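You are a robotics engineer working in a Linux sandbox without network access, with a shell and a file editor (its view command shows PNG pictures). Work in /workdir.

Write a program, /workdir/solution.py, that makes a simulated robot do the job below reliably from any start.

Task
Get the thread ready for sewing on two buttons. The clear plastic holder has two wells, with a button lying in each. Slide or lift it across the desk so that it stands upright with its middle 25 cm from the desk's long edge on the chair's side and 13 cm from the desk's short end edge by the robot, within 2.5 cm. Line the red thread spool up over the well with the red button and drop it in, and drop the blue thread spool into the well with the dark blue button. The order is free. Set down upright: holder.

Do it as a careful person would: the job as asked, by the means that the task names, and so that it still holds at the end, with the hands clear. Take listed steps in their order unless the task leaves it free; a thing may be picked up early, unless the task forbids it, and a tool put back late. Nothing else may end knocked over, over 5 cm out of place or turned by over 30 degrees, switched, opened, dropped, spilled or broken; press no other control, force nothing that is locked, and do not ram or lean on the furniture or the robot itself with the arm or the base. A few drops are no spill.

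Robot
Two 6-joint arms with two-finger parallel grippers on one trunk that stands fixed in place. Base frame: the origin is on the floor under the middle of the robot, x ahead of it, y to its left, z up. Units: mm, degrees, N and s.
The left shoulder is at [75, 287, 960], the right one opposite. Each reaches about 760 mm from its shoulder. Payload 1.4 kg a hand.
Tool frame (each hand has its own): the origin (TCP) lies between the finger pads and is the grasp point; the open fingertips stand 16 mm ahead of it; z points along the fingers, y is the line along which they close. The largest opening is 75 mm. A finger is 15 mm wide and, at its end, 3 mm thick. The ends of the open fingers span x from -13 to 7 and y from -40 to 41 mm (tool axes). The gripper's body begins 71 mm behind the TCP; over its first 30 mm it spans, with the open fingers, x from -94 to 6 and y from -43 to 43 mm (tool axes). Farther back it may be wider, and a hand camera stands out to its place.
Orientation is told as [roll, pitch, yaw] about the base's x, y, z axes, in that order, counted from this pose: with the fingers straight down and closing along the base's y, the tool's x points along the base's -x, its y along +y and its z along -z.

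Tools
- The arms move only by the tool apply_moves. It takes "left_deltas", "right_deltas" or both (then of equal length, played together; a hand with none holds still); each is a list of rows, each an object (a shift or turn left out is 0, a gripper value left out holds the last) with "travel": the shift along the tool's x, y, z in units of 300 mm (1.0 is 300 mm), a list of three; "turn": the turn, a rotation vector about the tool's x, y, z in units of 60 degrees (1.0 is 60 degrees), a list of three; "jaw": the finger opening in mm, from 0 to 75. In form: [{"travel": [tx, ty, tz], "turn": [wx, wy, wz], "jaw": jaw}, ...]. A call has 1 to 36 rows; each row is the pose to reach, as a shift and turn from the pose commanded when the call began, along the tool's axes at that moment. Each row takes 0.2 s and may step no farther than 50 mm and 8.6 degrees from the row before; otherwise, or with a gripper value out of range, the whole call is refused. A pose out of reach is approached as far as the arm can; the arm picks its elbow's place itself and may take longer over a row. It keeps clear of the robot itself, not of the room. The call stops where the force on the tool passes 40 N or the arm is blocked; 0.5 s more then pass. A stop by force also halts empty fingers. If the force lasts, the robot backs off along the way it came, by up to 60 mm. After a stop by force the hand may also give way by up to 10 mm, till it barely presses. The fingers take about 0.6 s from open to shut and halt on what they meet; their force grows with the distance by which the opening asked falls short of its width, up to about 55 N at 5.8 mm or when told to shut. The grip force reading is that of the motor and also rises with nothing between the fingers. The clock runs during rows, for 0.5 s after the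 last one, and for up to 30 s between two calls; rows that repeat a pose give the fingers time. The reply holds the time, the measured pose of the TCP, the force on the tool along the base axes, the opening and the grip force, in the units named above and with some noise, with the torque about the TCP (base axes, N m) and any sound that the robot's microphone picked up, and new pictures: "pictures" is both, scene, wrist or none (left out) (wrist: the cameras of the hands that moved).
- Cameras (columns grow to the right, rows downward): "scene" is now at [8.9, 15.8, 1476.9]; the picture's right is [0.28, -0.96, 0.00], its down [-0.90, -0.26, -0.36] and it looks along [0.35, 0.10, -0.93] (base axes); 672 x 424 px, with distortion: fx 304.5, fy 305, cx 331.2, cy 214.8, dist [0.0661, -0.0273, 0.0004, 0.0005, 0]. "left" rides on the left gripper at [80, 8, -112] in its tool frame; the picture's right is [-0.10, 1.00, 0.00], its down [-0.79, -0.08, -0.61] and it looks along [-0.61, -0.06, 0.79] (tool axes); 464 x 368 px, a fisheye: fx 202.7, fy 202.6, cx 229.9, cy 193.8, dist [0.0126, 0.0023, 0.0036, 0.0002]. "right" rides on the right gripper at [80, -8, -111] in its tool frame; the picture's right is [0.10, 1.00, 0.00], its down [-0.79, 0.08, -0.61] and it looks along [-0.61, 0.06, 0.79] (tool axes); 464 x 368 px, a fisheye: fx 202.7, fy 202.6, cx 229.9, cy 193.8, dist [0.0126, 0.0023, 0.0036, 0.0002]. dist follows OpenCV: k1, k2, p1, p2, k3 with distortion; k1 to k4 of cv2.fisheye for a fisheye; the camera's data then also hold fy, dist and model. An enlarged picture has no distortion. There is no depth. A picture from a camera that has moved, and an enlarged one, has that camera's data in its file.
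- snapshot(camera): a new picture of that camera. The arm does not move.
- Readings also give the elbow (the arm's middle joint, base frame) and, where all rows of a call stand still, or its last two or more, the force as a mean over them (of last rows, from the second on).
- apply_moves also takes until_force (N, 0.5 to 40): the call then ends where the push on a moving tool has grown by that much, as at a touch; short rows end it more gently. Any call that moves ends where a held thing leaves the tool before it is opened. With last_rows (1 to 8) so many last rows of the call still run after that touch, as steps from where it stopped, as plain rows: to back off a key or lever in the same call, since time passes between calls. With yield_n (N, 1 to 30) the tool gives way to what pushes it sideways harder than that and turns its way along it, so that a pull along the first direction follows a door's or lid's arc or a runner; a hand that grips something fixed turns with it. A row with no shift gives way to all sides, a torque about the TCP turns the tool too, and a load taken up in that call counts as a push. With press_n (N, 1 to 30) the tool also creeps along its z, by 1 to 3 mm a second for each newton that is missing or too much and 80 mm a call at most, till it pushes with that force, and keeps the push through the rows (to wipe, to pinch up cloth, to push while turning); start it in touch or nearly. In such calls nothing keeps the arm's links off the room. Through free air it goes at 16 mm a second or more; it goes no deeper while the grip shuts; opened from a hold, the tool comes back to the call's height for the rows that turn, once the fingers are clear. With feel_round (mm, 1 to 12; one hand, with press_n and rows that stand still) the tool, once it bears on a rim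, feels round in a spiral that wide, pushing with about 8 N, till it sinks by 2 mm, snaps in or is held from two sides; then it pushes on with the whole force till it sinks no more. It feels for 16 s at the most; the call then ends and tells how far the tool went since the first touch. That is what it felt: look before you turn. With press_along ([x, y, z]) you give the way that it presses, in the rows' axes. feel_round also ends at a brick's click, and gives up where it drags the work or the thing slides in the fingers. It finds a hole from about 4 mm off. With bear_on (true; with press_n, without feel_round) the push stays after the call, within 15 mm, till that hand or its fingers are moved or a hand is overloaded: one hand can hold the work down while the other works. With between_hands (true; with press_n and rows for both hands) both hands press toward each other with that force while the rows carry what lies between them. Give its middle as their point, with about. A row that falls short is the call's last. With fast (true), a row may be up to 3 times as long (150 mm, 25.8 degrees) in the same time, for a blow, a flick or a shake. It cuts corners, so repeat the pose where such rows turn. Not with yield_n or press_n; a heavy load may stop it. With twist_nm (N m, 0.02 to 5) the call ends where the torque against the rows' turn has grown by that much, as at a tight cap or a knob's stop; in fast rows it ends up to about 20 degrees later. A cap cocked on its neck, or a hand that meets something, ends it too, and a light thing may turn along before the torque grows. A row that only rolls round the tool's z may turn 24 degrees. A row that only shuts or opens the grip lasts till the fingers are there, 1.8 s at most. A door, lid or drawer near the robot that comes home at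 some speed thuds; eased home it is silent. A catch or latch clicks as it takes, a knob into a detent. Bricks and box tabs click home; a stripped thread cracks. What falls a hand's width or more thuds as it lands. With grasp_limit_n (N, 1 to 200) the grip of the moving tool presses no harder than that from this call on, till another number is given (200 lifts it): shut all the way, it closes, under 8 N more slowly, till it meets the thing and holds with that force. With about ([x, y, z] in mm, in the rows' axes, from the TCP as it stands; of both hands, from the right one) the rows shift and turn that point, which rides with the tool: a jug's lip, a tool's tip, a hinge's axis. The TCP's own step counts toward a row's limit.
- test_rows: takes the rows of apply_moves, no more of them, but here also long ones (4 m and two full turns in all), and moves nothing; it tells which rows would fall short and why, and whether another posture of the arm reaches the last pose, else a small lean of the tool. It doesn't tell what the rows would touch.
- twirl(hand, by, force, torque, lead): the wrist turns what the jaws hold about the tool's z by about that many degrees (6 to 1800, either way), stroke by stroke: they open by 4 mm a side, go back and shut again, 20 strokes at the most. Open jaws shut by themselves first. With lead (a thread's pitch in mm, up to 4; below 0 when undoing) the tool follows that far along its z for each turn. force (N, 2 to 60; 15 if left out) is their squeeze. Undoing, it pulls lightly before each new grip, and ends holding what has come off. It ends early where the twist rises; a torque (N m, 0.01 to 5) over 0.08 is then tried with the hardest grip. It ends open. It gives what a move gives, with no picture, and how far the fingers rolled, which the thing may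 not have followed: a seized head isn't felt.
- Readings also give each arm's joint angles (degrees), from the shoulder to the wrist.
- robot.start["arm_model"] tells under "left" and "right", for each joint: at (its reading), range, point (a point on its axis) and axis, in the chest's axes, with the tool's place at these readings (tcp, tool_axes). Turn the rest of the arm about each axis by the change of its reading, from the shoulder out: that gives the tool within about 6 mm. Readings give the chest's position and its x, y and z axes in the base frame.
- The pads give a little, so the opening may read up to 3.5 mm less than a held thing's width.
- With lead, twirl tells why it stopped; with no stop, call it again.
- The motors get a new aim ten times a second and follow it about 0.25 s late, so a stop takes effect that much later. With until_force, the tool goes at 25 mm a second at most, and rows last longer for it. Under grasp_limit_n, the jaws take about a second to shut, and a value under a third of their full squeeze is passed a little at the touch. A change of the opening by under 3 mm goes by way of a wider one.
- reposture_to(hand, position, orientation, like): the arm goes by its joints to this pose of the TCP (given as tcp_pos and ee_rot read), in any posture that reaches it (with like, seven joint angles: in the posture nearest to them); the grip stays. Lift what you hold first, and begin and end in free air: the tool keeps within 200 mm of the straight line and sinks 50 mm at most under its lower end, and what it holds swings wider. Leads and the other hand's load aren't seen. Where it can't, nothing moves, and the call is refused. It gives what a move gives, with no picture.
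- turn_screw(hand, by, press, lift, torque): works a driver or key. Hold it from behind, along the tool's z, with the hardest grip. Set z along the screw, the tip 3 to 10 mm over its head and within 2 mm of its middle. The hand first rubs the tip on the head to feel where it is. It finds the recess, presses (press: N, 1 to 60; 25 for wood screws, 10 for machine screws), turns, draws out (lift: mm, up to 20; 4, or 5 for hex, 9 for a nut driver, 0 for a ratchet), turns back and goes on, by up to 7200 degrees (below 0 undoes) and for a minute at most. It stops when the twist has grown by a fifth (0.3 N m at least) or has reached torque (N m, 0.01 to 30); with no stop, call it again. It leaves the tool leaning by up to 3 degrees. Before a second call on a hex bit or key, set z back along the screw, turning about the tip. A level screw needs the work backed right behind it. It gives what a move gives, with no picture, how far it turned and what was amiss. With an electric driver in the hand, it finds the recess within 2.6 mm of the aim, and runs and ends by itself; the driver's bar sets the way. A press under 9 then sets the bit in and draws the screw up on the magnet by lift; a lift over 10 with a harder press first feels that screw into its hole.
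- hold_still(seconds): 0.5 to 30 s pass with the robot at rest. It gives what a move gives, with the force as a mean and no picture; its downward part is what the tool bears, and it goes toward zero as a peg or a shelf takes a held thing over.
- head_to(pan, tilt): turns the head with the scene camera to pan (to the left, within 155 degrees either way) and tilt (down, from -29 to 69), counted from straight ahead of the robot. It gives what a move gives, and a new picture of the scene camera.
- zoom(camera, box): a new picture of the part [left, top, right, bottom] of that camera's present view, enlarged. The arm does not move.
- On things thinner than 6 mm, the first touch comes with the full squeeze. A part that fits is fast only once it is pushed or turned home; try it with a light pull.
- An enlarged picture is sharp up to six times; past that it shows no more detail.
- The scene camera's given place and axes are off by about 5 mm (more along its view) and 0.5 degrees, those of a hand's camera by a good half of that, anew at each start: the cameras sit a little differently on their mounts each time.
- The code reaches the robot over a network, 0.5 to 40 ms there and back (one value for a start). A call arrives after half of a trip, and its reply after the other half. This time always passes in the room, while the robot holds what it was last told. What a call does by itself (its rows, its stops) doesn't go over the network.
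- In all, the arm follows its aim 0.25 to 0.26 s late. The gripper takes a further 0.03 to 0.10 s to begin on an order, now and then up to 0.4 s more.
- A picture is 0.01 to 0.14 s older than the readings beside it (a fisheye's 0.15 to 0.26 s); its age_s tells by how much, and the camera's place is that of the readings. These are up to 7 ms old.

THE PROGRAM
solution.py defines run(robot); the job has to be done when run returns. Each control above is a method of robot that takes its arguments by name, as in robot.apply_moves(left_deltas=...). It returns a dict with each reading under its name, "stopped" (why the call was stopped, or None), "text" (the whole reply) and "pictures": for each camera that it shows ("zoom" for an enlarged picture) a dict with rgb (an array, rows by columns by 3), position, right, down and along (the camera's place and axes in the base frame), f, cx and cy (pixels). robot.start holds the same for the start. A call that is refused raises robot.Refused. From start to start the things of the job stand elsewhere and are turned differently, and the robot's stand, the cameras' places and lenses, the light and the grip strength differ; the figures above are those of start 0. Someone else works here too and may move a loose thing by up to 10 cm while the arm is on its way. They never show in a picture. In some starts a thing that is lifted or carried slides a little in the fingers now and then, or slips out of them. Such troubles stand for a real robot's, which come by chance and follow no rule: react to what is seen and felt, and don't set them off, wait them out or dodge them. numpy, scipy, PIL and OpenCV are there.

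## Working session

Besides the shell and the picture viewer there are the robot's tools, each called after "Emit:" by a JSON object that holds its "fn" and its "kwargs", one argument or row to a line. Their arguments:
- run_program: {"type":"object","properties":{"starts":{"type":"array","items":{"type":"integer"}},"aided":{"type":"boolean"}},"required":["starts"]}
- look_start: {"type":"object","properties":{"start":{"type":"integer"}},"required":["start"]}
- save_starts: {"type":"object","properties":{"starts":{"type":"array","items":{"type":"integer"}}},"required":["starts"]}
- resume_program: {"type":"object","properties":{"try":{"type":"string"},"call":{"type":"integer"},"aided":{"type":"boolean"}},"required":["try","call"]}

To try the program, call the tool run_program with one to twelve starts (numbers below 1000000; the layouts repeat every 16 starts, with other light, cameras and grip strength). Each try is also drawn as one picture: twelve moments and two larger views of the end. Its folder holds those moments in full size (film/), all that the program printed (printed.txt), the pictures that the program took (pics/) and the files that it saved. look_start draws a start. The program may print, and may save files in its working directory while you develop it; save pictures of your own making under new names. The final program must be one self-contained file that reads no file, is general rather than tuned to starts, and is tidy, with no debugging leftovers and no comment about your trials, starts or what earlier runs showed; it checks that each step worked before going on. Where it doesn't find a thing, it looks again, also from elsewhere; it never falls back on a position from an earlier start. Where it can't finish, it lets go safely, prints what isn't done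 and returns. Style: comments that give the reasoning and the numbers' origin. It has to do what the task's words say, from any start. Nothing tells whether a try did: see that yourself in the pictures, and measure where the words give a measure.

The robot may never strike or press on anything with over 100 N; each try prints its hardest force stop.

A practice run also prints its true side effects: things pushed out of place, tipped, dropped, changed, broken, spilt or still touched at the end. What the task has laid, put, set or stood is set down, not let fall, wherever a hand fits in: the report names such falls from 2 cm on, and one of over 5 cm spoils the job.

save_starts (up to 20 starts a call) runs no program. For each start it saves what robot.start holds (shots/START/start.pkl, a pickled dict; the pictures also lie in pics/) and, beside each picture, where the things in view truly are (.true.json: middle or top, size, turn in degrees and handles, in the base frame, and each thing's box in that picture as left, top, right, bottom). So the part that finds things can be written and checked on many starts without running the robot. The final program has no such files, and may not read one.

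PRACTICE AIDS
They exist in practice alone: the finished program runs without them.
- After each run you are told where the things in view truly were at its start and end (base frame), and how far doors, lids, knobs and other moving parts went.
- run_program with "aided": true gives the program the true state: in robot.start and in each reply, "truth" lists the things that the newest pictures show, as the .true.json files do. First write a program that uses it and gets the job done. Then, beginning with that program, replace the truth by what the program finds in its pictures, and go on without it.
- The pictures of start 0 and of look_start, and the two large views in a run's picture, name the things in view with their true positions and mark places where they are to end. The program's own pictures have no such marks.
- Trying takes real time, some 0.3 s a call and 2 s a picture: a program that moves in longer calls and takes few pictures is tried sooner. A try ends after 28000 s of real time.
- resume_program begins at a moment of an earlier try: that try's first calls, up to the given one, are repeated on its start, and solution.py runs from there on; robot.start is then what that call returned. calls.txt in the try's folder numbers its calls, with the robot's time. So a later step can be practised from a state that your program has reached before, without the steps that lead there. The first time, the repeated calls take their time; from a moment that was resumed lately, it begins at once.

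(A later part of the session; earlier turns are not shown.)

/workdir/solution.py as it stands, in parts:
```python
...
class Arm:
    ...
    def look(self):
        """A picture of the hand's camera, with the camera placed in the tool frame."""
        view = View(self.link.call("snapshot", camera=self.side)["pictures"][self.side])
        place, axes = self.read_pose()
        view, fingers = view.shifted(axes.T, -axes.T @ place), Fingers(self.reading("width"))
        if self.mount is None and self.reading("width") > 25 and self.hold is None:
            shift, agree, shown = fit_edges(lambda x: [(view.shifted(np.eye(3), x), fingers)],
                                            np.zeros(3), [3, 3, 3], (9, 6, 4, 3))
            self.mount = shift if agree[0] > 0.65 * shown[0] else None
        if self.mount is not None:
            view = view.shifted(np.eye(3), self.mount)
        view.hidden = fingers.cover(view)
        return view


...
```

Emit:
{"fn": "run_program", "kwargs": {
  "starts": [96000,123458,250004,333334,410009,520011,640013,770015,880003,990008,55,78]
}}

```text
start 96000: the program ran to its end; ended at 145 s after 99 calls; force stops 0; side effects: none; picture: runs/021_start96000/film.png
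truly, at the start (base frame, mm): case holder middle [500.0, -86.0, 787.0], turned -45.0 degrees; sewing desk right end top [474.0, 163.0, 735.0], turned -45.0 degrees; thread spool middle [460.0, 177.0, 750.0], turned -60.0 degrees; case holder first cell top [479.0, -65.0, 739.0], turned -45.0 degrees; thread spool middle [552.0, 85.0, 750.0], turned -60.0 degrees; case holder second cell top [521.0, -106.0, 739.0], turned -45.0 degrees; coat button middle [479.0, -65.0, 741.0], turned -45.0 degrees; handwheel middle [653.0, 335.0, 957.0], turned to -0.0 degrees (shut 0.0, open 360.0); bobbin winder latch middle [672.0, 354.0, 1027.0], slid to 0.0 (shut 0.0, open 7.0)
truly, at the end (base frame, mm): case holder middle [426.0, 39.0, 787.0], turned -45.0 degrees; sewing desk right end top [474.0, 163.0, 735.0], turned -45.0 degrees; thread spool middle [421.0, 62.0, 770.0], turned 43.0 degrees; case holder first cell top [405.0, 60.0, 739.0], turned -45.0 degrees; thread spool middle [441.0, 13.0, 771.0], turned 29.0 degrees; case holder second cell top [447.0, 18.0, 739.0], turned -45.0 degrees; handwheel middle [653.0, 335.0, 957.0], turned to -0.0 degrees (shut 0.0, open 360.0); bobbin winder latch middle [672.0, 354.0, 1027.0], slid to 0.0 (shut 0.0, open 7.0); bobbin winder shaft middle [691.0, 373.0, 1023.0], turned to -0.0 degrees (shut 0.0, open 360.0); sewing machine power switch middle [641.0, 360.0, 821.0], slid to -0.0 (shut 0.0, open 10.0); speed slider middle [704.0, 471.0, 814.0], slid to 0.0 (shut 0.0, open 58.0)
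truly, parts that move: handwheel turns from 0 (shut) to 360 (open) degrees: -0 at the start, -0 to -0 on the way, -0 at the end; bobbin winder latch slides from 0 (shut) to 7 (open) mm: 0 at the start, 0 to 0 on the way, 0 at the end; bobbin winder shaft turns from 0 (shut) to 360 (open) degrees: -0 at the start, -0 to -0 on the way, -0 at the end; sewing machine power switch slides from 0 (shut) to 10 (open) mm: -0 at the start, -0 to -0 on the way, -0 at the end; speed slider slides from 0 (shut) to 58 (open) mm: 0 at the start, 0 to 0 on the way, 0 at the end; dot stitch key slides from 0 (shut) to 2 (open) mm: -0 at the start, -0 to -0 on the way, -0 at the end; button stitch key slides from 0 (shut) to 2 (open) mm: -0 at the start, -0 to -0 on the way, -0 at the end; cross stitch key slides from 0 (shut) to 2 (open) mm: -0 at the start, -0 to -0 on the way, -0 at the end
Done.

start 123458: the program ran to its end; ended at 226 s after 143 calls; force stops 0; side effects: none; picture: runs/021_start123458/film.png
truly, at the start (base frame, mm): case holder middle [472.0, -67.0, 787.0], turned -45.0 degrees; sewing desk right end top [544.0, 163.0, 735.0], turned -45.0 degrees; thread spool middle [530.0, 177.0, 750.0], turned -60.0 degrees; case holder first cell top [451.0, -46.0, 739.0], turned -45.0 degrees; thread spool middle [622.0, 85.0, 750.0], turned -60.0 degrees; case holder second cell top [492.0, -88.0, 739.0], turned -45.0 degrees; coat button middle [492.0, -88.0, 741.0], turned -45.0 degrees; coat button middle [451.0, -46.0, 741.0], turned -45.0 degrees; embroidery hoop middle [798.0, -283.0, 739.0], turned 55.0 degrees
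truly, at the end (base frame, mm): case holder middle [497.0, 39.0, 787.0], turned -45.0 degrees; sewing desk right end top [544.0, 163.0, 735.0], turned -45.0 degrees; thread spool middle [490.0, 65.0, 771.0], turned 65.0 degrees; case holder first cell top [476.0, 59.0, 739.0], turned -45.0 degrees; thread spool middle [523.0, 15.0, 771.0], turned -65.0 degrees; case holder second cell top [518.0, 18.0, 739.0], turned -45.0 degrees; handwheel middle [724.0, 335.0, 957.0], turned to -0.0 degrees (shut 0.0, open 360.0); bobbin winder latch middle [743.0, 354.0, 1027.0], slid to 0.0 (shut 0.0, open 7.0); bobbin winder shaft middle [762.0, 373.0, 1023.0], turned to -0.0 degrees (shut 0.0, open 360.0); sewing machine power switch middle [712.0, 360.0, 821.0], slid to -0.0 (shut 0.0, open 10.0)
truly, parts that move: handwheel turns from 0 (shut) to 360 (open) degrees: -0 at the start, -0 to -0 on the way, -0 at the end; bobbin winder latch slides from 0 (shut) to 7 (open) mm: 0 at the start, 0 to 0 on the way, 0 at the end; sewing machine power switch slides from 0 (shut) to 10 (open) mm: -0 at the start, -0 to -0 on the way, -0 at the end; bobbin winder shaft turns from 0 (shut) to 360 (open) degrees: -0 at the start, -0 to -0 on the way, -0 at the end; dot stitch key slides from 0 (shut) to 2 (open) mm: -0 at the start, -0 to -0 on the way, -0 at the end; button stitch key slides from 0 (shut) to 2 (open) mm: -0 at the start, -0 to -0 on the way, -0 at the end; speed slider slides from 0 (shut) to 58 (open) mm: 0 at the start, 0 to 0 on the way, 0 at the end
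Done.

start 250004: the program ran to its end; ended at 200 s after 128 calls; force stops 0; side effects: none; picture: runs/021_start250004/film.png
truly, at the start (base frame, mm): case holder middle [605.0, -45.0, 787.0], turned -45.0 degrees; sewing desk right end top [544.0, 163.0, 735.0], turned -45.0 degrees; thread spool middle [530.0, 177.0, 750.0], turned -60.0 degrees; case holder first cell top [584.0, -24.0, 739.0], turned -45.0 degrees; thread spool middle [622.0, 85.0, 750.0], turned -60.0 degrees; coat button middle [584.0, -24.0, 741.0], turned -45.0 degrees; embroidery hoop middle [798.0, -283.0, 739.0], turned 55.0 degrees
truly, at the end (base frame, mm): case holder middle [499.0, 40.0, 787.0], turned -45.0 degrees; sewing desk right end top [544.0, 163.0, 735.0], turned -45.0 degrees; thread spool middle [481.0, 56.0, 771.0], turned 51.0 degrees; case holder first cell top [478.0, 61.0, 739.0], turned -45.0 degrees; thread spool middle [519.0, 34.0, 770.0], turned 65.0 degrees; case holder second cell top [520.0, 19.0, 739.0], turned -45.0 degrees; handwheel middle [724.0, 335.0, 957.0], turned to -0.0 degrees (shut 0.0, open 360.0); bobbin winder latch middle [743.0, 354.0, 1027.0], slid to 0.0 (shut 0.0, open 7.0); bobbin winder shaft middle [762.0, 373.0, 1023.0], turned to -0.0 degrees (shut 0.0, open 360.0)
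truly, parts that move: handwheel turns from 0 (shut) to 360 (open) degrees: -0 at the start, -0 to -0 on the way, -0 at the end; bobbin winder latch slides from 0 (shut) to 7 (open) mm: 0 at the start, 0 to 0 on the way, 0 at the end; bobbin winder shaft turns from 0 (shut) to 360 (open) degrees: -0 at the start, -0 to -0 on the way, -0 at the end; dot stitch key slides from 0 (shut) to 2 (open) mm: -0 at the start, -0 to -0 on the way, -0 at the end; sewing machine power switch slides from 0 (shut) to 10 (open) mm: -0 at the start, -0 to -0 on the way, -0 at the end; speed slider slides from 0 (shut) to 58 (open) mm: 0 at the start, 0 to 0 on the way, 0 at the end
Done.

start 333334: the program ran to its end; ended at 226 s after 137 calls; force stops 0; side effects: none; picture: runs/021_start333334/film.png
truly, at the start (base frame, mm): case holder middle [680.0, -270.0, 787.0], turned -45.0 degrees; sewing desk right end top [544.0, 92.0, 735.0], turned -45.0 degrees; thread spool middle [530.0, 106.0, 750.0], turned -60.0 degrees; case holder first cell top [659.0, -249.0, 739.0], turned -45.0 degrees; thread spool middle [622.0, 14.0, 750.0], turned -60.0 degrees; case holder second cell top [701.0, -291.0, 739.0], turned -45.0 degrees; handwheel middle [724.0, 264.0, 957.0], turned to -0.0 degrees (shut 0.0, open 360.0); bobbin winder latch middle [743.0, 284.0, 1027.0], slid to 0.0 (shut 0.0, open 7.0)
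truly, at the end (base frame, mm): case holder middle [498.0, -27.0, 787.0], turned -46.0 degrees; sewing desk right end top [544.0, 92.0, 735.0], turned -45.0 degrees; thread spool middle [474.0, -19.0, 770.0], turned 32.0 degrees; case holder first cell top [477.0, -5.0, 739.0], turned -46.0 degrees; thread spool middle [532.0, -47.0, 770.0], turned 7.0 degrees; case holder second cell top [518.0, -48.0, 739.0], turned -46.0 degrees; handwheel middle [724.0, 264.0, 957.0], turned to -0.0 degrees (shut 0.0, open 360.0); bobbin winder latch middle [743.0, 284.0, 1027.0], slid to 0.0 (shut 0.0, open 7.0)
truly, parts that move: handwheel turns from 0 (shut) to 360 (open) degrees: -0 at the start, -0 to -0 on the way, -0 at the end; bobbin winder latch slides from 0 (shut) to 7 (open) mm: 0 at the start, 0 to 0 on the way, 0 at the end; sewing machine power switch slides from 0 (shut) to 10 (open) mm: -0 at the start, -0 to -0 on the way, -0 at the end; bobbin winder shaft turns from 0 (shut) to 360 (open) degrees: -0 at the start, -0 to -0 on the way, -0 at the end; speed slider slides from 0 (shut) to 58 (open) mm: 0 at the start, 0 to 0 on the way, 0 at the end; dot stitch key slides from 0 (shut) to 2 (open) mm: -0 at the start, -0 to -0 on the way, -0 at the end; button stitch key slides from 0 (shut) to 2 (open) mm: -0 at the start, -0 to -0 on the way, -0 at the end
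Done.

start 410009: the program ran to its end; ended at 151 s after 98 calls; force stops 0; side effects: none; picture: runs/021_start410009/film.png
truly, at the start (base frame, mm): case holder middle [566.0, -101.0, 787.0], turned -45.0 degrees; sewing desk right end top [509.0, 127.0, 735.0], turned -45.0 degrees; thread spool middle [495.0, 141.0, 750.0], turned -60.0 degrees; case holder first cell top [546.0, -80.0, 739.0], turned -45.0 degrees; thread spool middle [587.0, 49.0, 750.0], turned -60.0 degrees; case holder second cell top [587.0, -122.0, 739.0], turned -45.0 degrees; coat button middle [546.0, -80.0, 741.0], turned -45.0 degrees
truly, at the end (base frame, mm): case holder middle [462.0, 5.0, 787.0], turned -45.0 degrees; sewing desk right end top [509.0, 127.0, 735.0], turned -45.0 degrees; thread spool middle [430.0, 24.0, 771.0], turned 93.0 degrees; case holder first cell top [441.0, 26.0, 739.0], turned -45.0 degrees; thread spool middle [482.0, 1.0, 771.0], turned 40.0 degrees; case holder second cell top [482.0, -16.0, 739.0], turned -45.0 degrees; handwheel middle [688.0, 299.0, 957.0], turned to -0.0 degrees (shut 0.0, open 360.0); bobbin winder latch middle [708.0, 319.0, 1027.0], slid to 0.0 (shut 0.0, open 7.0); bobbin winder shaft middle [726.0, 337.0, 1023.0], turned to -0.0 degrees (shut 0.0, open 360.0); sewing machine power switch middle [677.0, 325.0, 821.0], slid to -0.0 (shut 0.0, open 10.0)
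truly, parts that move: handwheel turns from 0 (shut) to 360 (open) degrees: -0 at the start, -0 to -0 on the way, -0 at the end; bobbin winder latch slides from 0 (shut) to 7 (open) mm: 0 at the start, 0 to 0 on the way, 0 at the end; sewing machine power switch slides from 0 (shut) to 10 (open) mm: -0 at the start, -0 to -0 on the way, -0 at the end; bobbin winder shaft turns from 0 (shut) to 360 (open) degrees: -0 at the start, -0 to -0 on the way, -0 at the end; dot stitch key slides from 0 (shut) to 2 (open) mm: -0 at the start, -0 to -0 on the way, -0 at the end; button stitch key slides from 0 (shut) to 2 (open) mm: -0 at the start, -0 to -0 on the way, -0 at the end; cross stitch key slides from 0 (shut) to 2 (open) mm: -0 at the start, -0 to -0 on the way, -0 at the end; speed slider slides from 0 (shut) to 58 (open) mm: 0 at the start, 0 to 0 on the way, 0 at the end
Done.

start 520011: the program ran to its end; ended at 149 s after 97 calls; force stops 0; side effects: none; picture: runs/021_start520011/film.png
truly, at the start (base frame, mm): case holder middle [432.0, -88.0, 787.0], turned -45.0 degrees; sewing desk right end top [509.0, 127.0, 735.0], turned -45.0 degrees; thread spool middle [495.0, 141.0, 750.0], turned -60.0 degrees; case holder first cell top [411.0, -68.0, 739.0], turned -45.0 degrees; thread spool middle [587.0, 49.0, 750.0], turned -60.0 degrees; case holder second cell top [453.0, -109.0, 739.0], turned -45.0 degrees; coat button middle [411.0, -68.0, 741.0], turned -45.0 degrees
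truly, at the end (base frame, mm): case holder middle [460.0, 2.0, 787.0], turned -45.0 degrees; sewing desk right end top [509.0, 127.0, 735.0], turned -45.0 degrees; thread spool middle [449.0, 32.0, 771.0], turned 44.0 degrees; case holder first cell top [440.0, 23.0, 739.0], turned -45.0 degrees; thread spool middle [474.0, -29.0, 771.0], turned 60.0 degrees; case holder second cell top [481.0, -18.0, 739.0], turned -45.0 degrees; handwheel middle [688.0, 299.0, 957.0], turned to -0.0 degrees (shut 0.0, open 360.0); bobbin winder latch middle [708.0, 319.0, 1027.0], slid to 0.0 (shut 0.0, open 7.0); bobbin winder shaft middle [726.0, 337.0, 1023.0], turned to -0.0 degrees (shut 0.0, open 360.0); sewing machine power switch middle [677.0, 325.0, 821.0], slid to -0.0 (shut 0.0, open 10.0)
truly, parts that move: handwheel turns from 0 (shut) to 360 (open) degrees: -0 at the start, -0 to -0 on the way, -0 at the end; bobbin winder latch slides from 0 (shut) to 7 (open) mm: 0 at the start, 0 to 0 on the way, 0 at the end; sewing machine power switch slides from 0 (shut) to 10 (open) mm: -0 at the start, -0 to -0 on the way, -0 at the end; bobbin winder shaft turns from 0 (shut) to 360 (open) degrees: -0 at the start, -0 to -0 on the way, -0 at the end; dot stitch key slides from 0 (shut) to 2 (open) mm: -0 at the start, -0 to -0 on the way, -0 at the end; button stitch key slides from 0 (shut) to 2 (open) mm: -0 at the start, -0 to -0 on the way, -0 at the end; cross stitch key slides from 0 (shut) to 2 (open) mm: -0 at the start, -0 to -0 on the way, -0 at the end; speed slider slides from 0 (shut) to 58 (open) mm: 0 at the start, 0 to 0 on the way, 0 at the end
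Done.

start 640013: the program ran to its end; ended at 206 s after 129 calls; force stops 0; side effects: none; picture: runs/021_start640013/film.png
truly, at the start (base frame, mm): case holder middle [665.0, -252.0, 787.0], turned -45.0 degrees; sewing desk right end top [544.0, 92.0, 735.0], turned -45.0 degrees; thread spool middle [530.0, 106.0, 750.0], turned -60.0 degrees; case holder first cell top [644.0, -231.0, 739.0], turned -45.0 degrees; thread spool middle [622.0, 14.0, 750.0], turned -60.0 degrees; case holder second cell top [686.0, -273.0, 739.0], turned -45.0 degrees; handwheel middle [724.0, 264.0, 957.0], turned to -0.0 degrees (shut 0.0, open 360.0); bobbin winder latch middle [743.0, 284.0, 1027.0], slid to 0.0 (shut 0.0, open 7.0)
truly, at the end (base frame, mm): case holder middle [492.0, -34.0, 787.0], turned -43.0 degrees; sewing desk right end top [544.0, 92.0, 735.0], turned -45.0 degrees; thread spool middle [472.0, -1.0, 769.0], turned 11.0 degrees; case holder first cell top [470.0, -13.0, 739.0], turned -43.0 degrees; thread spool middle [512.0, -62.0, 769.0], turned 42.0 degrees; case holder second cell top [513.0, -54.0, 739.0], turned -43.0 degrees; handwheel middle [724.0, 264.0, 957.0], turned to -0.0 degrees (shut 0.0, open 360.0); bobbin winder latch middle [743.0, 284.0, 1027.0], slid to 0.0 (shut 0.0, open 7.0)
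truly, parts that move: handwheel turns from 0 (shut) to 360 (open) degrees: -0 at the start, -0 to -0 on the way, -0 at the end; bobbin winder latch slides from 0 (shut) to 7 (open) mm: 0 at the start, 0 to 0 on the way, 0 at the end; dot stitch key slides from 0 (shut) to 2 (open) mm: -0 at the start, -0 to -0 on the way, -0 at the end; sewing machine power switch slides from 0 (shut) to 10 (open) mm: -0 at the start, -0 to -0 on the way, -0 at the end; bobbin winder shaft turns from 0 (shut) to 360 (open) degrees: -0 at the start, -0 to -0 on the way, -0 at the end; speed slider slides from 0 (shut) to 58 (open) mm: 0 at the start, 0 to 0 on the way, 0 at the end
Done.

start 770015: the program ran to its end; ended at 151 s after 93 calls; force stops 0; side effects: none; picture: runs/021_start770015/film.png
truly, at the start (base frame, mm): case holder middle [377.0, -62.0, 787.0], turned -45.0 degrees; sewing desk right end top [474.0, 163.0, 735.0], turned -45.0 degrees; thread spool middle [460.0, 177.0, 750.0], turned -60.0 degrees; case holder first cell top [356.0, -41.0, 739.0], turned -45.0 degrees; thread spool middle [552.0, 85.0, 750.0], turned -60.0 degrees; case holder second cell top [398.0, -82.0, 739.0], turned -45.0 degrees; coat button middle [398.0, -82.0, 741.0], turned -45.0 degrees; coat button middle [356.0, -41.0, 741.0], turned -45.0 degrees; embroidery hoop middle [727.0, -283.0, 739.0], turned 55.0 degrees; bobbin middle [688.0, -26.0, 741.0], turned -45.0 degrees; bobbin middle [665.0, 14.0, 741.0], turned -45.0 degrees; bobbin middle [728.0, -49.0, 741.0], turned -45.0 degrees
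truly, at the end (base frame, mm): case holder middle [427.0, 38.0, 787.0], turned -45.0 degrees; sewing desk right end top [474.0, 163.0, 735.0], turned -45.0 degrees; thread spool middle [407.0, 58.0, 774.0], turned 29.0 degrees; case holder first cell top [406.0, 59.0, 739.0], turned -45.0 degrees; thread spool middle [454.0, 12.0, 774.0], turned 24.0 degrees; case holder second cell top [448.0, 17.0, 739.0], turned -45.0 degrees; handwheel middle [653.0, 335.0, 957.0], turned to -0.0 degrees (shut 0.0, open 360.0); bobbin winder latch middle [672.0, 354.0, 1027.0], slid to 0.0 (shut 0.0, open 7.0); bobbin winder shaft middle [691.0, 373.0, 1023.0], turned to -0.0 degrees (shut 0.0, open 360.0); sewing machine power switch middle [641.0, 360.0, 821.0], slid to -0.0 (shut 0.0, open 10.0); speed slider middle [704.0, 471.0, 814.0], slid to 0.0 (shut 0.0, open 58.0)
truly, parts that move: handwheel turns from 0 (shut) to 360 (open) degrees: -0 at the start, -0 to -0 on the way, -0 at the end; bobbin winder latch slides from 0 (shut) to 7 (open) mm: 0 at the start, 0 to 0 on the way, 0 at the end; bobbin winder shaft turns from 0 (shut) to 360 (open) degrees: -0 at the start, -0 to -0 on the way, -0 at the end; sewing machine power switch slides from 0 (shut) to 10 (open) mm: -0 at the start, -0 to -0 on the way, -0 at the end; speed slider slides from 0 (shut) to 58 (open) mm: 0 at the start, 0 to 0 on the way, 0 at the end; dot stitch key slides from 0 (shut) to 2 (open) mm: -0 at the start, -0 to -0 on the way, -0 at the end; button stitch key slides from 0 (shut) to 2 (open) mm: -0 at the start, -0 to -0 on the way, -0 at the end; cross stitch key slides from 0 (shut) to 2 (open) mm: -0 at the start, -0 to -0 on the way, -0 at the end
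Done.

start 880003: the program ran to its end; ended at 212 s after 134 calls; force stops 0; side effects: none; picture: runs/021_start880003/film.png
truly, at the start (base frame, mm): case holder middle [521.0, -193.0, 787.0], turned -45.0 degrees; sewing desk right end top [509.0, 127.0, 735.0], turned -45.0 degrees; thread spool middle [495.0, 141.0, 750.0], turned -60.0 degrees; case holder first cell top [500.0, -172.0, 739.0], turned -45.0 degrees; thread spool middle [587.0, 49.0, 750.0], turned -60.0 degrees; case holder second cell top [542.0, -214.0, 739.0], turned -45.0 degrees
truly, at the end (base frame, mm): case holder middle [460.0, -2.0, 787.0], turned -44.0 degrees; sewing desk right end top [509.0, 127.0, 735.0], turned -45.0 degrees; thread spool middle [439.0, 18.0, 767.0], turned 52.0 degrees; case holder first cell top [439.0, 19.0, 739.0], turned -44.0 degrees; thread spool middle [475.0, -26.0, 771.0], turned 119.0 degrees; case holder second cell top [481.0, -23.0, 739.0], turned -44.0 degrees; handwheel middle [688.0, 299.0, 957.0], turned to -0.0 degrees (shut 0.0, open 360.0); bobbin winder latch middle [708.0, 319.0, 1027.0], slid to 0.0 (shut 0.0, open 7.0); bobbin winder shaft middle [726.0, 337.0, 1023.0], turned to -0.0 degrees (shut 0.0, open 360.0); sewing machine power switch middle [677.0, 325.0, 821.0], slid to -0.0 (shut 0.0, open 10.0)
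truly, parts that move: handwheel turns from 0 (shut) to 360 (open) degrees: -0 at the start, -0 to -0 on the way, -0 at the end; bobbin winder latch slides from 0 (shut) to 7 (open) mm: 0 at the start, 0 to 0 on the way, 0 at the end; sewing machine power switch slides from 0 (shut) to 10 (open) mm: -0 at the start, -0 to -0 on the way, -0 at the end; bobbin winder shaft turns from 0 (shut) to 360 (open) degrees: -0 at the start, -0 to -0 on the way, -0 at the end; dot stitch key slides from 0 (shut) to 2 (open) mm: -0 at the start, -0 to -0 on the way, -0 at the end; button stitch key slides from 0 (shut) to 2 (open) mm: -0 at the start, -0 to -0 on the way, -0 at the end; cross stitch key slides from 0 (shut) to 2 (open) mm: -0 at the start, -0 to -0 on the way, -0 at the end; speed slider slides from 0 (shut) to 58 (open) mm: 0 at the start, 0 to 0 on the way, 0 at the end
Done.

start 990008: the program ran to its end; ended at 209 s after 132 calls; force stops 0; side effects: none; picture: runs/021_start990008/film.png
truly, at the start (base frame, mm): case holder middle [633.0, -235.0, 787.0], turned -45.0 degrees; sewing desk right end top [509.0, 127.0, 735.0], turned -45.0 degrees; thread spool middle [495.0, 141.0, 750.0], turned -60.0 degrees; case holder first cell top [612.0, -215.0, 739.0], turned -45.0 degrees; thread spool middle [587.0, 49.0, 750.0], turned -60.0 degrees; case holder second cell top [654.0, -256.0, 739.0], turned -45.0 degrees; handwheel middle [688.0, 299.0, 957.0], turned to -0.0 degrees (shut 0.0, open 360.0); bobbin winder latch middle [708.0, 319.0, 1027.0], slid to 0.0 (shut 0.0, open 7.0); sewing machine power switch middle [677.0, 325.0, 821.0], slid to -0.0 (shut 0.0, open 10.0)
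truly, at the end (base frame, mm): case holder middle [465.0, 1.0, 787.0], turned -45.0 degrees; sewing desk right end top [509.0, 127.0, 735.0], turned -45.0 degrees; thread spool middle [437.0, 23.0, 771.0], turned 94.0 degrees; case holder first cell top [444.0, 22.0, 739.0], turned -45.0 degrees; thread spool middle [485.0, -34.0, 771.0], turned 47.0 degrees; case holder second cell top [486.0, -19.0, 739.0], turned -45.0 degrees; handwheel middle [688.0, 299.0, 957.0], turned to -0.0 degrees (shut 0.0, open 360.0); bobbin winder latch middle [708.0, 319.0, 1027.0], slid to 0.0 (shut 0.0, open 7.0); bobbin winder shaft middle [726.0, 337.0, 1023.0], turned to -0.0 degrees (shut 0.0, open 360.0); sewing machine power switch middle [677.0, 325.0, 821.0], slid to -0.0 (shut 0.0, open 10.0)
truly, parts that move: handwheel turns from 0 (shut) to 360 (open) degrees: -0 at the start, -0 to -0 on the way, -0 at the end; bobbin winder latch slides from 0 (shut) to 7 (open) mm: 0 at the start, 0 to 0 on the way, 0 at the end; sewing machine power switch slides from 0 (shut) to 10 (open) mm: -0 at the start, -0 to -0 on the way, -0 at the end; bobbin winder shaft turns from 0 (shut) to 360 (open) degrees: -0 at the start, -0 to -0 on the way, -0 at the end; dot stitch key slides from 0 (shut) to 2 (open) mm: -0 at the start, -0 to -0 on the way, -0 at the end; button stitch key slides from 0 (shut) to 2 (open) mm: -0 at the start, -0 to -0 on the way, -0 at the end; cross stitch key slides from 0 (shut) to 2 (open) mm: -0 at the start, -0 to -0 on the way, -0 at the end; speed slider slides from 0 (shut) to 58 (open) mm: 0 at the start, 0 to 0 on the way, 0 at the end
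Done.

start 55: the program ran to its end; ended at 218 s after 131 calls; force stops 0; side effects: none; picture: runs/021_start55/film.png
truly, at the start (base frame, mm): case holder middle [672.0, -18.0, 787.0], turned -45.0 degrees; sewing desk right end top [544.0, 163.0, 735.0], turned -45.0 degrees; thread spool middle [530.0, 177.0, 750.0], turned -60.0 degrees; case holder first cell top [651.0, 2.0, 739.0], turned -45.0 degrees; thread spool middle [622.0, 85.0, 750.0], turned -60.0 degrees; case holder second cell top [693.0, -39.0, 739.0], turned -45.0 degrees; coat button middle [693.0, -39.0, 741.0], turned -45.0 degrees; coat button middle [651.0, 2.0, 741.0], turned -45.0 degrees; embroidery hoop middle [798.0, -283.0, 739.0], turned 55.0 degrees
truly, at the end (base frame, mm): case holder middle [498.0, 39.0, 787.0], turned -46.0 degrees; sewing desk right end top [544.0, 163.0, 735.0], turned -45.0 degrees; thread spool middle [476.0, 63.0, 774.0], turned 79.0 degrees; case holder first cell top [477.0, 61.0, 739.0], turned -46.0 degrees; thread spool middle [514.0, 4.0, 771.0], turned 85.0 degrees; case holder second cell top [518.0, 18.0, 739.0], turned -46.0 degrees; handwheel middle [724.0, 335.0, 957.0], turned to -0.0 degrees (shut 0.0, open 360.0); bobbin winder latch middle [743.0, 354.0, 1027.0], slid to 0.0 (shut 0.0, open 7.0); bobbin winder shaft middle [762.0, 373.0, 1023.0], turned to -0.0 degrees (shut 0.0, open 360.0)
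truly, parts that move: handwheel turns from 0 (shut) to 360 (open) degrees: -0 at the start, -0 to -0 on the way, -0 at the end; bobbin winder latch slides from 0 (shut) to 7 (open) mm: 0 at the start, 0 to 0 on the way, 0 at the end; bobbin winder shaft turns from 0 (shut) to 360 (open) degrees: -0 at the start, -0 to -0 on the way, -0 at the end; dot stitch key slides from 0 (shut) to 2 (open) mm: -0 at the start, -0 to -0 on the way, -0 at the end; sewing machine power switch slides from 0 (shut) to 10 (open) mm: -0 at the start, -0 to -0 on the way, -0 at the end; button stitch key slides from 0 (shut) to 2 (open) mm: -0 at the start, -0 to -0 on the way, -0 at the end; speed slider slides from 0 (shut) to 58 (open) mm: 0 at the start, 0 to 0 on the way, 0 at the end
Done.

start 78: the program ran to its end; ended at 151 s after 98 calls; force stops 0; side effects: none; picture: runs/021_start78/film.png
truly, at the start (base frame, mm): case holder middle [604.0, -113.0, 787.0], turned -45.0 degrees; sewing desk right end top [509.0, 127.0, 735.0], turned -45.0 degrees; thread spool middle [495.0, 141.0, 750.0], turned -60.0 degrees; case holder first cell top [583.0, -92.0, 739.0], turned -45.0 degrees; thread spool middle [587.0, 49.0, 750.0], turned -60.0 degrees; case holder second cell top [625.0, -134.0, 739.0], turned -45.0 degrees; handwheel middle [688.0, 299.0, 957.0], turned to -0.0 degrees (shut 0.0, open 360.0); bobbin winder latch middle [708.0, 319.0, 1027.0], slid to 0.0 (shut 0.0, open 7.0); coat button middle [583.0, -92.0, 741.0], turned -45.0 degrees; bobbin winder shaft middle [726.0, 337.0, 1023.0], turned to -0.0 degrees (shut 0.0, open 360.0); sewing machine power switch middle [677.0, 325.0, 821.0], slid to -0.0 (shut 0.0, open 10.0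)
truly, at the end (base frame, mm): case holder middle [462.0, 4.0, 787.0], turned -45.0 degrees; sewing desk right end top [509.0, 127.0, 735.0], turned -45.0 degrees; thread spool middle [438.0, 34.0, 771.0], turned 65.0 degrees; case holder first cell top [442.0, 25.0, 739.0], turned -45.0 degrees; thread spool middle [494.0, -14.0, 770.0], turned 64.0 degrees; case holder second cell top [483.0, -17.0, 739.0], turned -45.0 degrees; handwheel middle [688.0, 299.0, 957.0], turned to -0.0 degrees (shut 0.0, open 360.0); bobbin winder latch middle [708.0, 319.0, 1027.0], slid to 0.0 (shut 0.0, open 7.0); bobbin winder shaft middle [726.0, 337.0, 1023.0], turned to -0.0 degrees (shut 0.0, open 360.0); sewing machine power switch middle [677.0, 325.0, 821.0], slid to -0.0 (shut 0.0, open 10.0)
truly, parts that move: handwheel turns from 0 (shut) to 360 (open) degrees: -0 at the start, -0 to -0 on the way, -0 at the end; bobbin winder latch slides from 0 (shut) to 7 (open) mm: 0 at the start, 0 to 0 on the way, 0 at the end; bobbin winder shaft turns from 0 (shut) to 360 (open) degrees: -0 at the start, -0 to -0 on the way, -0 at the end; sewing machine power switch slides from 0 (shut) to 10 (open) mm: -0 at the start, -0 to -0 on the way, -0 at the end; dot stitch key slides from 0 (shut) to 2 (open) mm: -0 at the start, -0 to -0 on the way, -0 at the end; button stitch key slides from 0 (shut) to 2 (open) mm: -0 at the start, -0 to -0 on the way, -0 at the end; cross stitch key slides from 0 (shut) to 2 (open) mm: -0 at the start, -0 to -0 on the way, -0 at the end; speed slider slides from 0 (shut) to 58 (open) mm: 0 at the start, 0 to 0 on the way, 0 at the end
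Done.
```

```bash
cd /workdir; python3 - <<'E'
import numpy as np
# start: desk mark, holder, yaw, red spool, blue spool (all from the "truly, at the end" lines)
R={96000:((474,163),(426,39),-45,(421,62),(441,13)),123458:((544,163),(497,39),-45,(490,65),(523,15)),250004:((544,163),(499,40),-45,(481,56),(519,34)),
333334:((544,92),(498,-27),-46,(474,-19),(532,-47)),410009:((509,127),(462,5),-45,(430,24),(482,1)),520011:((509,127),(460,2),-45,(449,32),(474,-29)),
640013:((544,92),(492,-34),-43,(472,-1),(512,-62)),770015:((474,163),(427,38),-45,(407,58),(454,12)),880003:((509,127),(460,-2),-44,(439,18),(475,-26)),
990008:((509,127),(465,1),-45,(437,23),(485,-34)),55:((544,163),(498,39),-46,(476,63),(514,4)),78:((509,127),(462,4),-45,(438,34),(494,-14))}
for k,(d,h,y,r,b) in R.items():
    a=np.radians(y); M=np.array([[np.cos(a),np.sin(a)],[-np.sin(a),np.cos(a)]]); h=np.array(h)
    print(k,'miss %.1f'%np.linalg.norm(h-np.add(d,(-50,-121))),'red',(M@(r-h)).round(),'blue',(M@(b-h)).round())
E
ls runs/021_start55 runs/021_start55/pics | head -20; head -5 runs/021_start55/calls.txt | cut -c1-200; grep -il "stop\|left the\|slip" runs/021_*/calls.txt; cat runs/021_*/printed.txt | sort | uniq -c
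python3 - <<'E'
import glob,cv2,numpy as np
ims=[]
for d in sorted(glob.glob('/workdir/runs/021_*')):
    z=sorted(glob.glob(d+'/pics/*zoom*.png'))
    if len(z)<4: print(d,len(z)); continue
    a,b=[cv2.resize(cv2.imread(f),(256,162),interpolation=cv2.INTER_AREA) for f in (z[2],z[-1])]
    im=np.hstack([a,b]); cv2.putText(im,d.split('start')[1],(3,14),0,0.5,(0,0,0),1); ims.append(im)
cv2.imwrite('/tmp/ends.png',np.vstack([np.hstack(ims[i:i+3]) for i in range(0,12,3)]))
E
```

```text
96000 miss 3.6 red [-20.  13.] blue [29. -8.]
123458 miss 4.2 red [-23.  13.] blue [35.  1.]
250004 miss 5.4 red [-24.  -1.] blue [18. 10.]
333334 miss 4.5 red [-22. -12.] blue [38. 11.]
410009 miss 3.2 red [-36.  -9.] blue [17. 11.]
520011 miss 4.1 red [-29.  13.] blue [ 32. -12.]
640013 miss 5.4 red [-37.  10.] blue [34. -7.]
770015 miss 5.0 red [-28.   0.] blue [37.  1.]
880003 miss 8.1 red [-29.  -0.] blue [27. -7.]
990008 miss 7.8 red [-35.  -4.] blue [ 39. -11.]
55 miss 5.0 red [-33.   1.] blue [ 36. -13.]
78 miss 3.6 red [-38.   4.] blue [35. 10.]
runs/021_start55:
calls.txt
film
film.png
pics
printed.txt
solution.py

runs/021_start55/pics:
000_left.json
000_left.png
000_right.json
000_right.png
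000_scene.json
000_scene.png
004_scene.json
004_scene.png
005_zoom.json
005_zoom.png
006_zoom.json
1 2.8 s apply_moves
2 5.3 s apply_moves
3 6.5 s head_to
4 8.4 s zoom
5 8.7 s zoom
     12 Done.
```

View /tmp/ends.png

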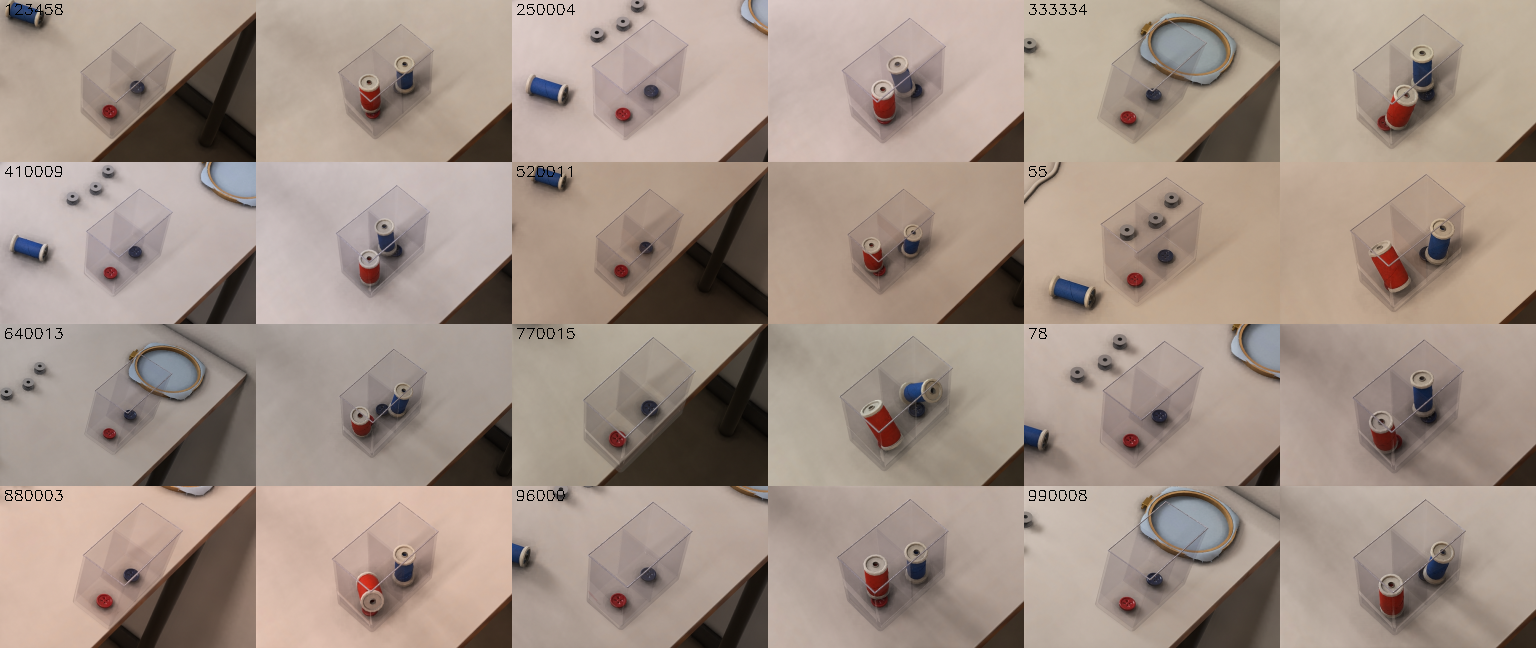

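```bash
cd /workdir; for d in runs/021_*; do echo "$(basename $d) looks $(grep -c head_to $d/calls.txt) snapshots $(grep -c snapshot $d/calls.txt) $(awk '{print $4}' $d/calls.txt | sed 's/apply_moves/./;s/head_to/H/;s/zoom//;s/snapshot/s/' | tr -d '\n' | sed -E 's/\.+//g')"; done; cmp solution.py runs/021_start55/solution.py && echo same; grep -n "open(\|import\|print(" solution.py
```

```text
021_start123458 looks 5 snapshots 26 HssssHssssssssHsssssHsssssssssH
021_start250004 looks 5 snapshots 24 HssssHssssssssHssssHssssssssH
021_start333334 looks 5 snapshots 24 HssssHssssssssHssssHssssssssH
021_start410009 looks 4 snapshots 20 HssssHssssssssHssssssssH
021_start520011 looks 4 snapshots 20 HssssHssssssssHssssssssH
021_start55 looks 5 snapshots 24 HssssHssssssssHssssHssssssssH
021_start640013 looks 5 snapshots 24 HssssHssssssssHssssHssssssssH
021_start770015 looks 4 snapshots 20 HssssHssssssssHssssssssH
021_start78 looks 4 snapshots 20 HssssHssssssssHssssssssH
021_start880003 looks 5 snapshots 24 HssssHssssssssHssssHssssssssH
021_start96000 looks 4 snapshots 20 HssssHssssssssHssssssssH
021_start990008 looks 5 snapshots 24 HssssHssssssssHssssHssssssssH
same
15:import contextlib
16:import copy
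18:import cv2
19:import numpy as np
20:from scipy import ndimage
21:from scipy.optimize import least_squares
22:from scipy.spatial import cKDTree
23:from scipy.spatial.transform import Rotation, Slerp
1737:        print("Not done: " + "; ".join(undone) + "." if undone else "Done.")
1741:        print(f"Giving up: {reason}.")
1750:                print(f"While letting go: {trouble}.")
```

View /workdir/runs/021_start123458/film.png

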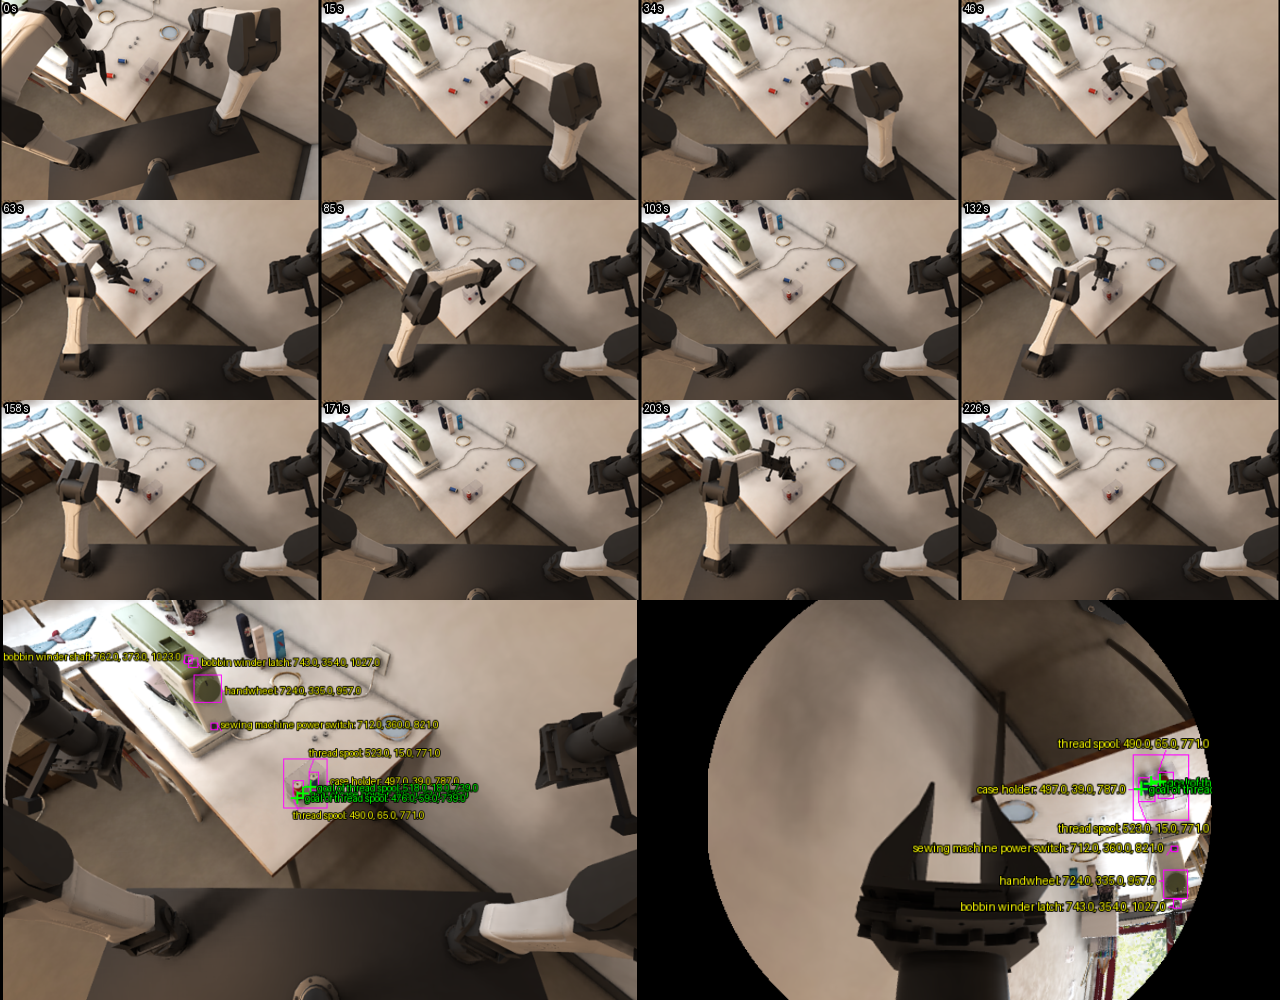

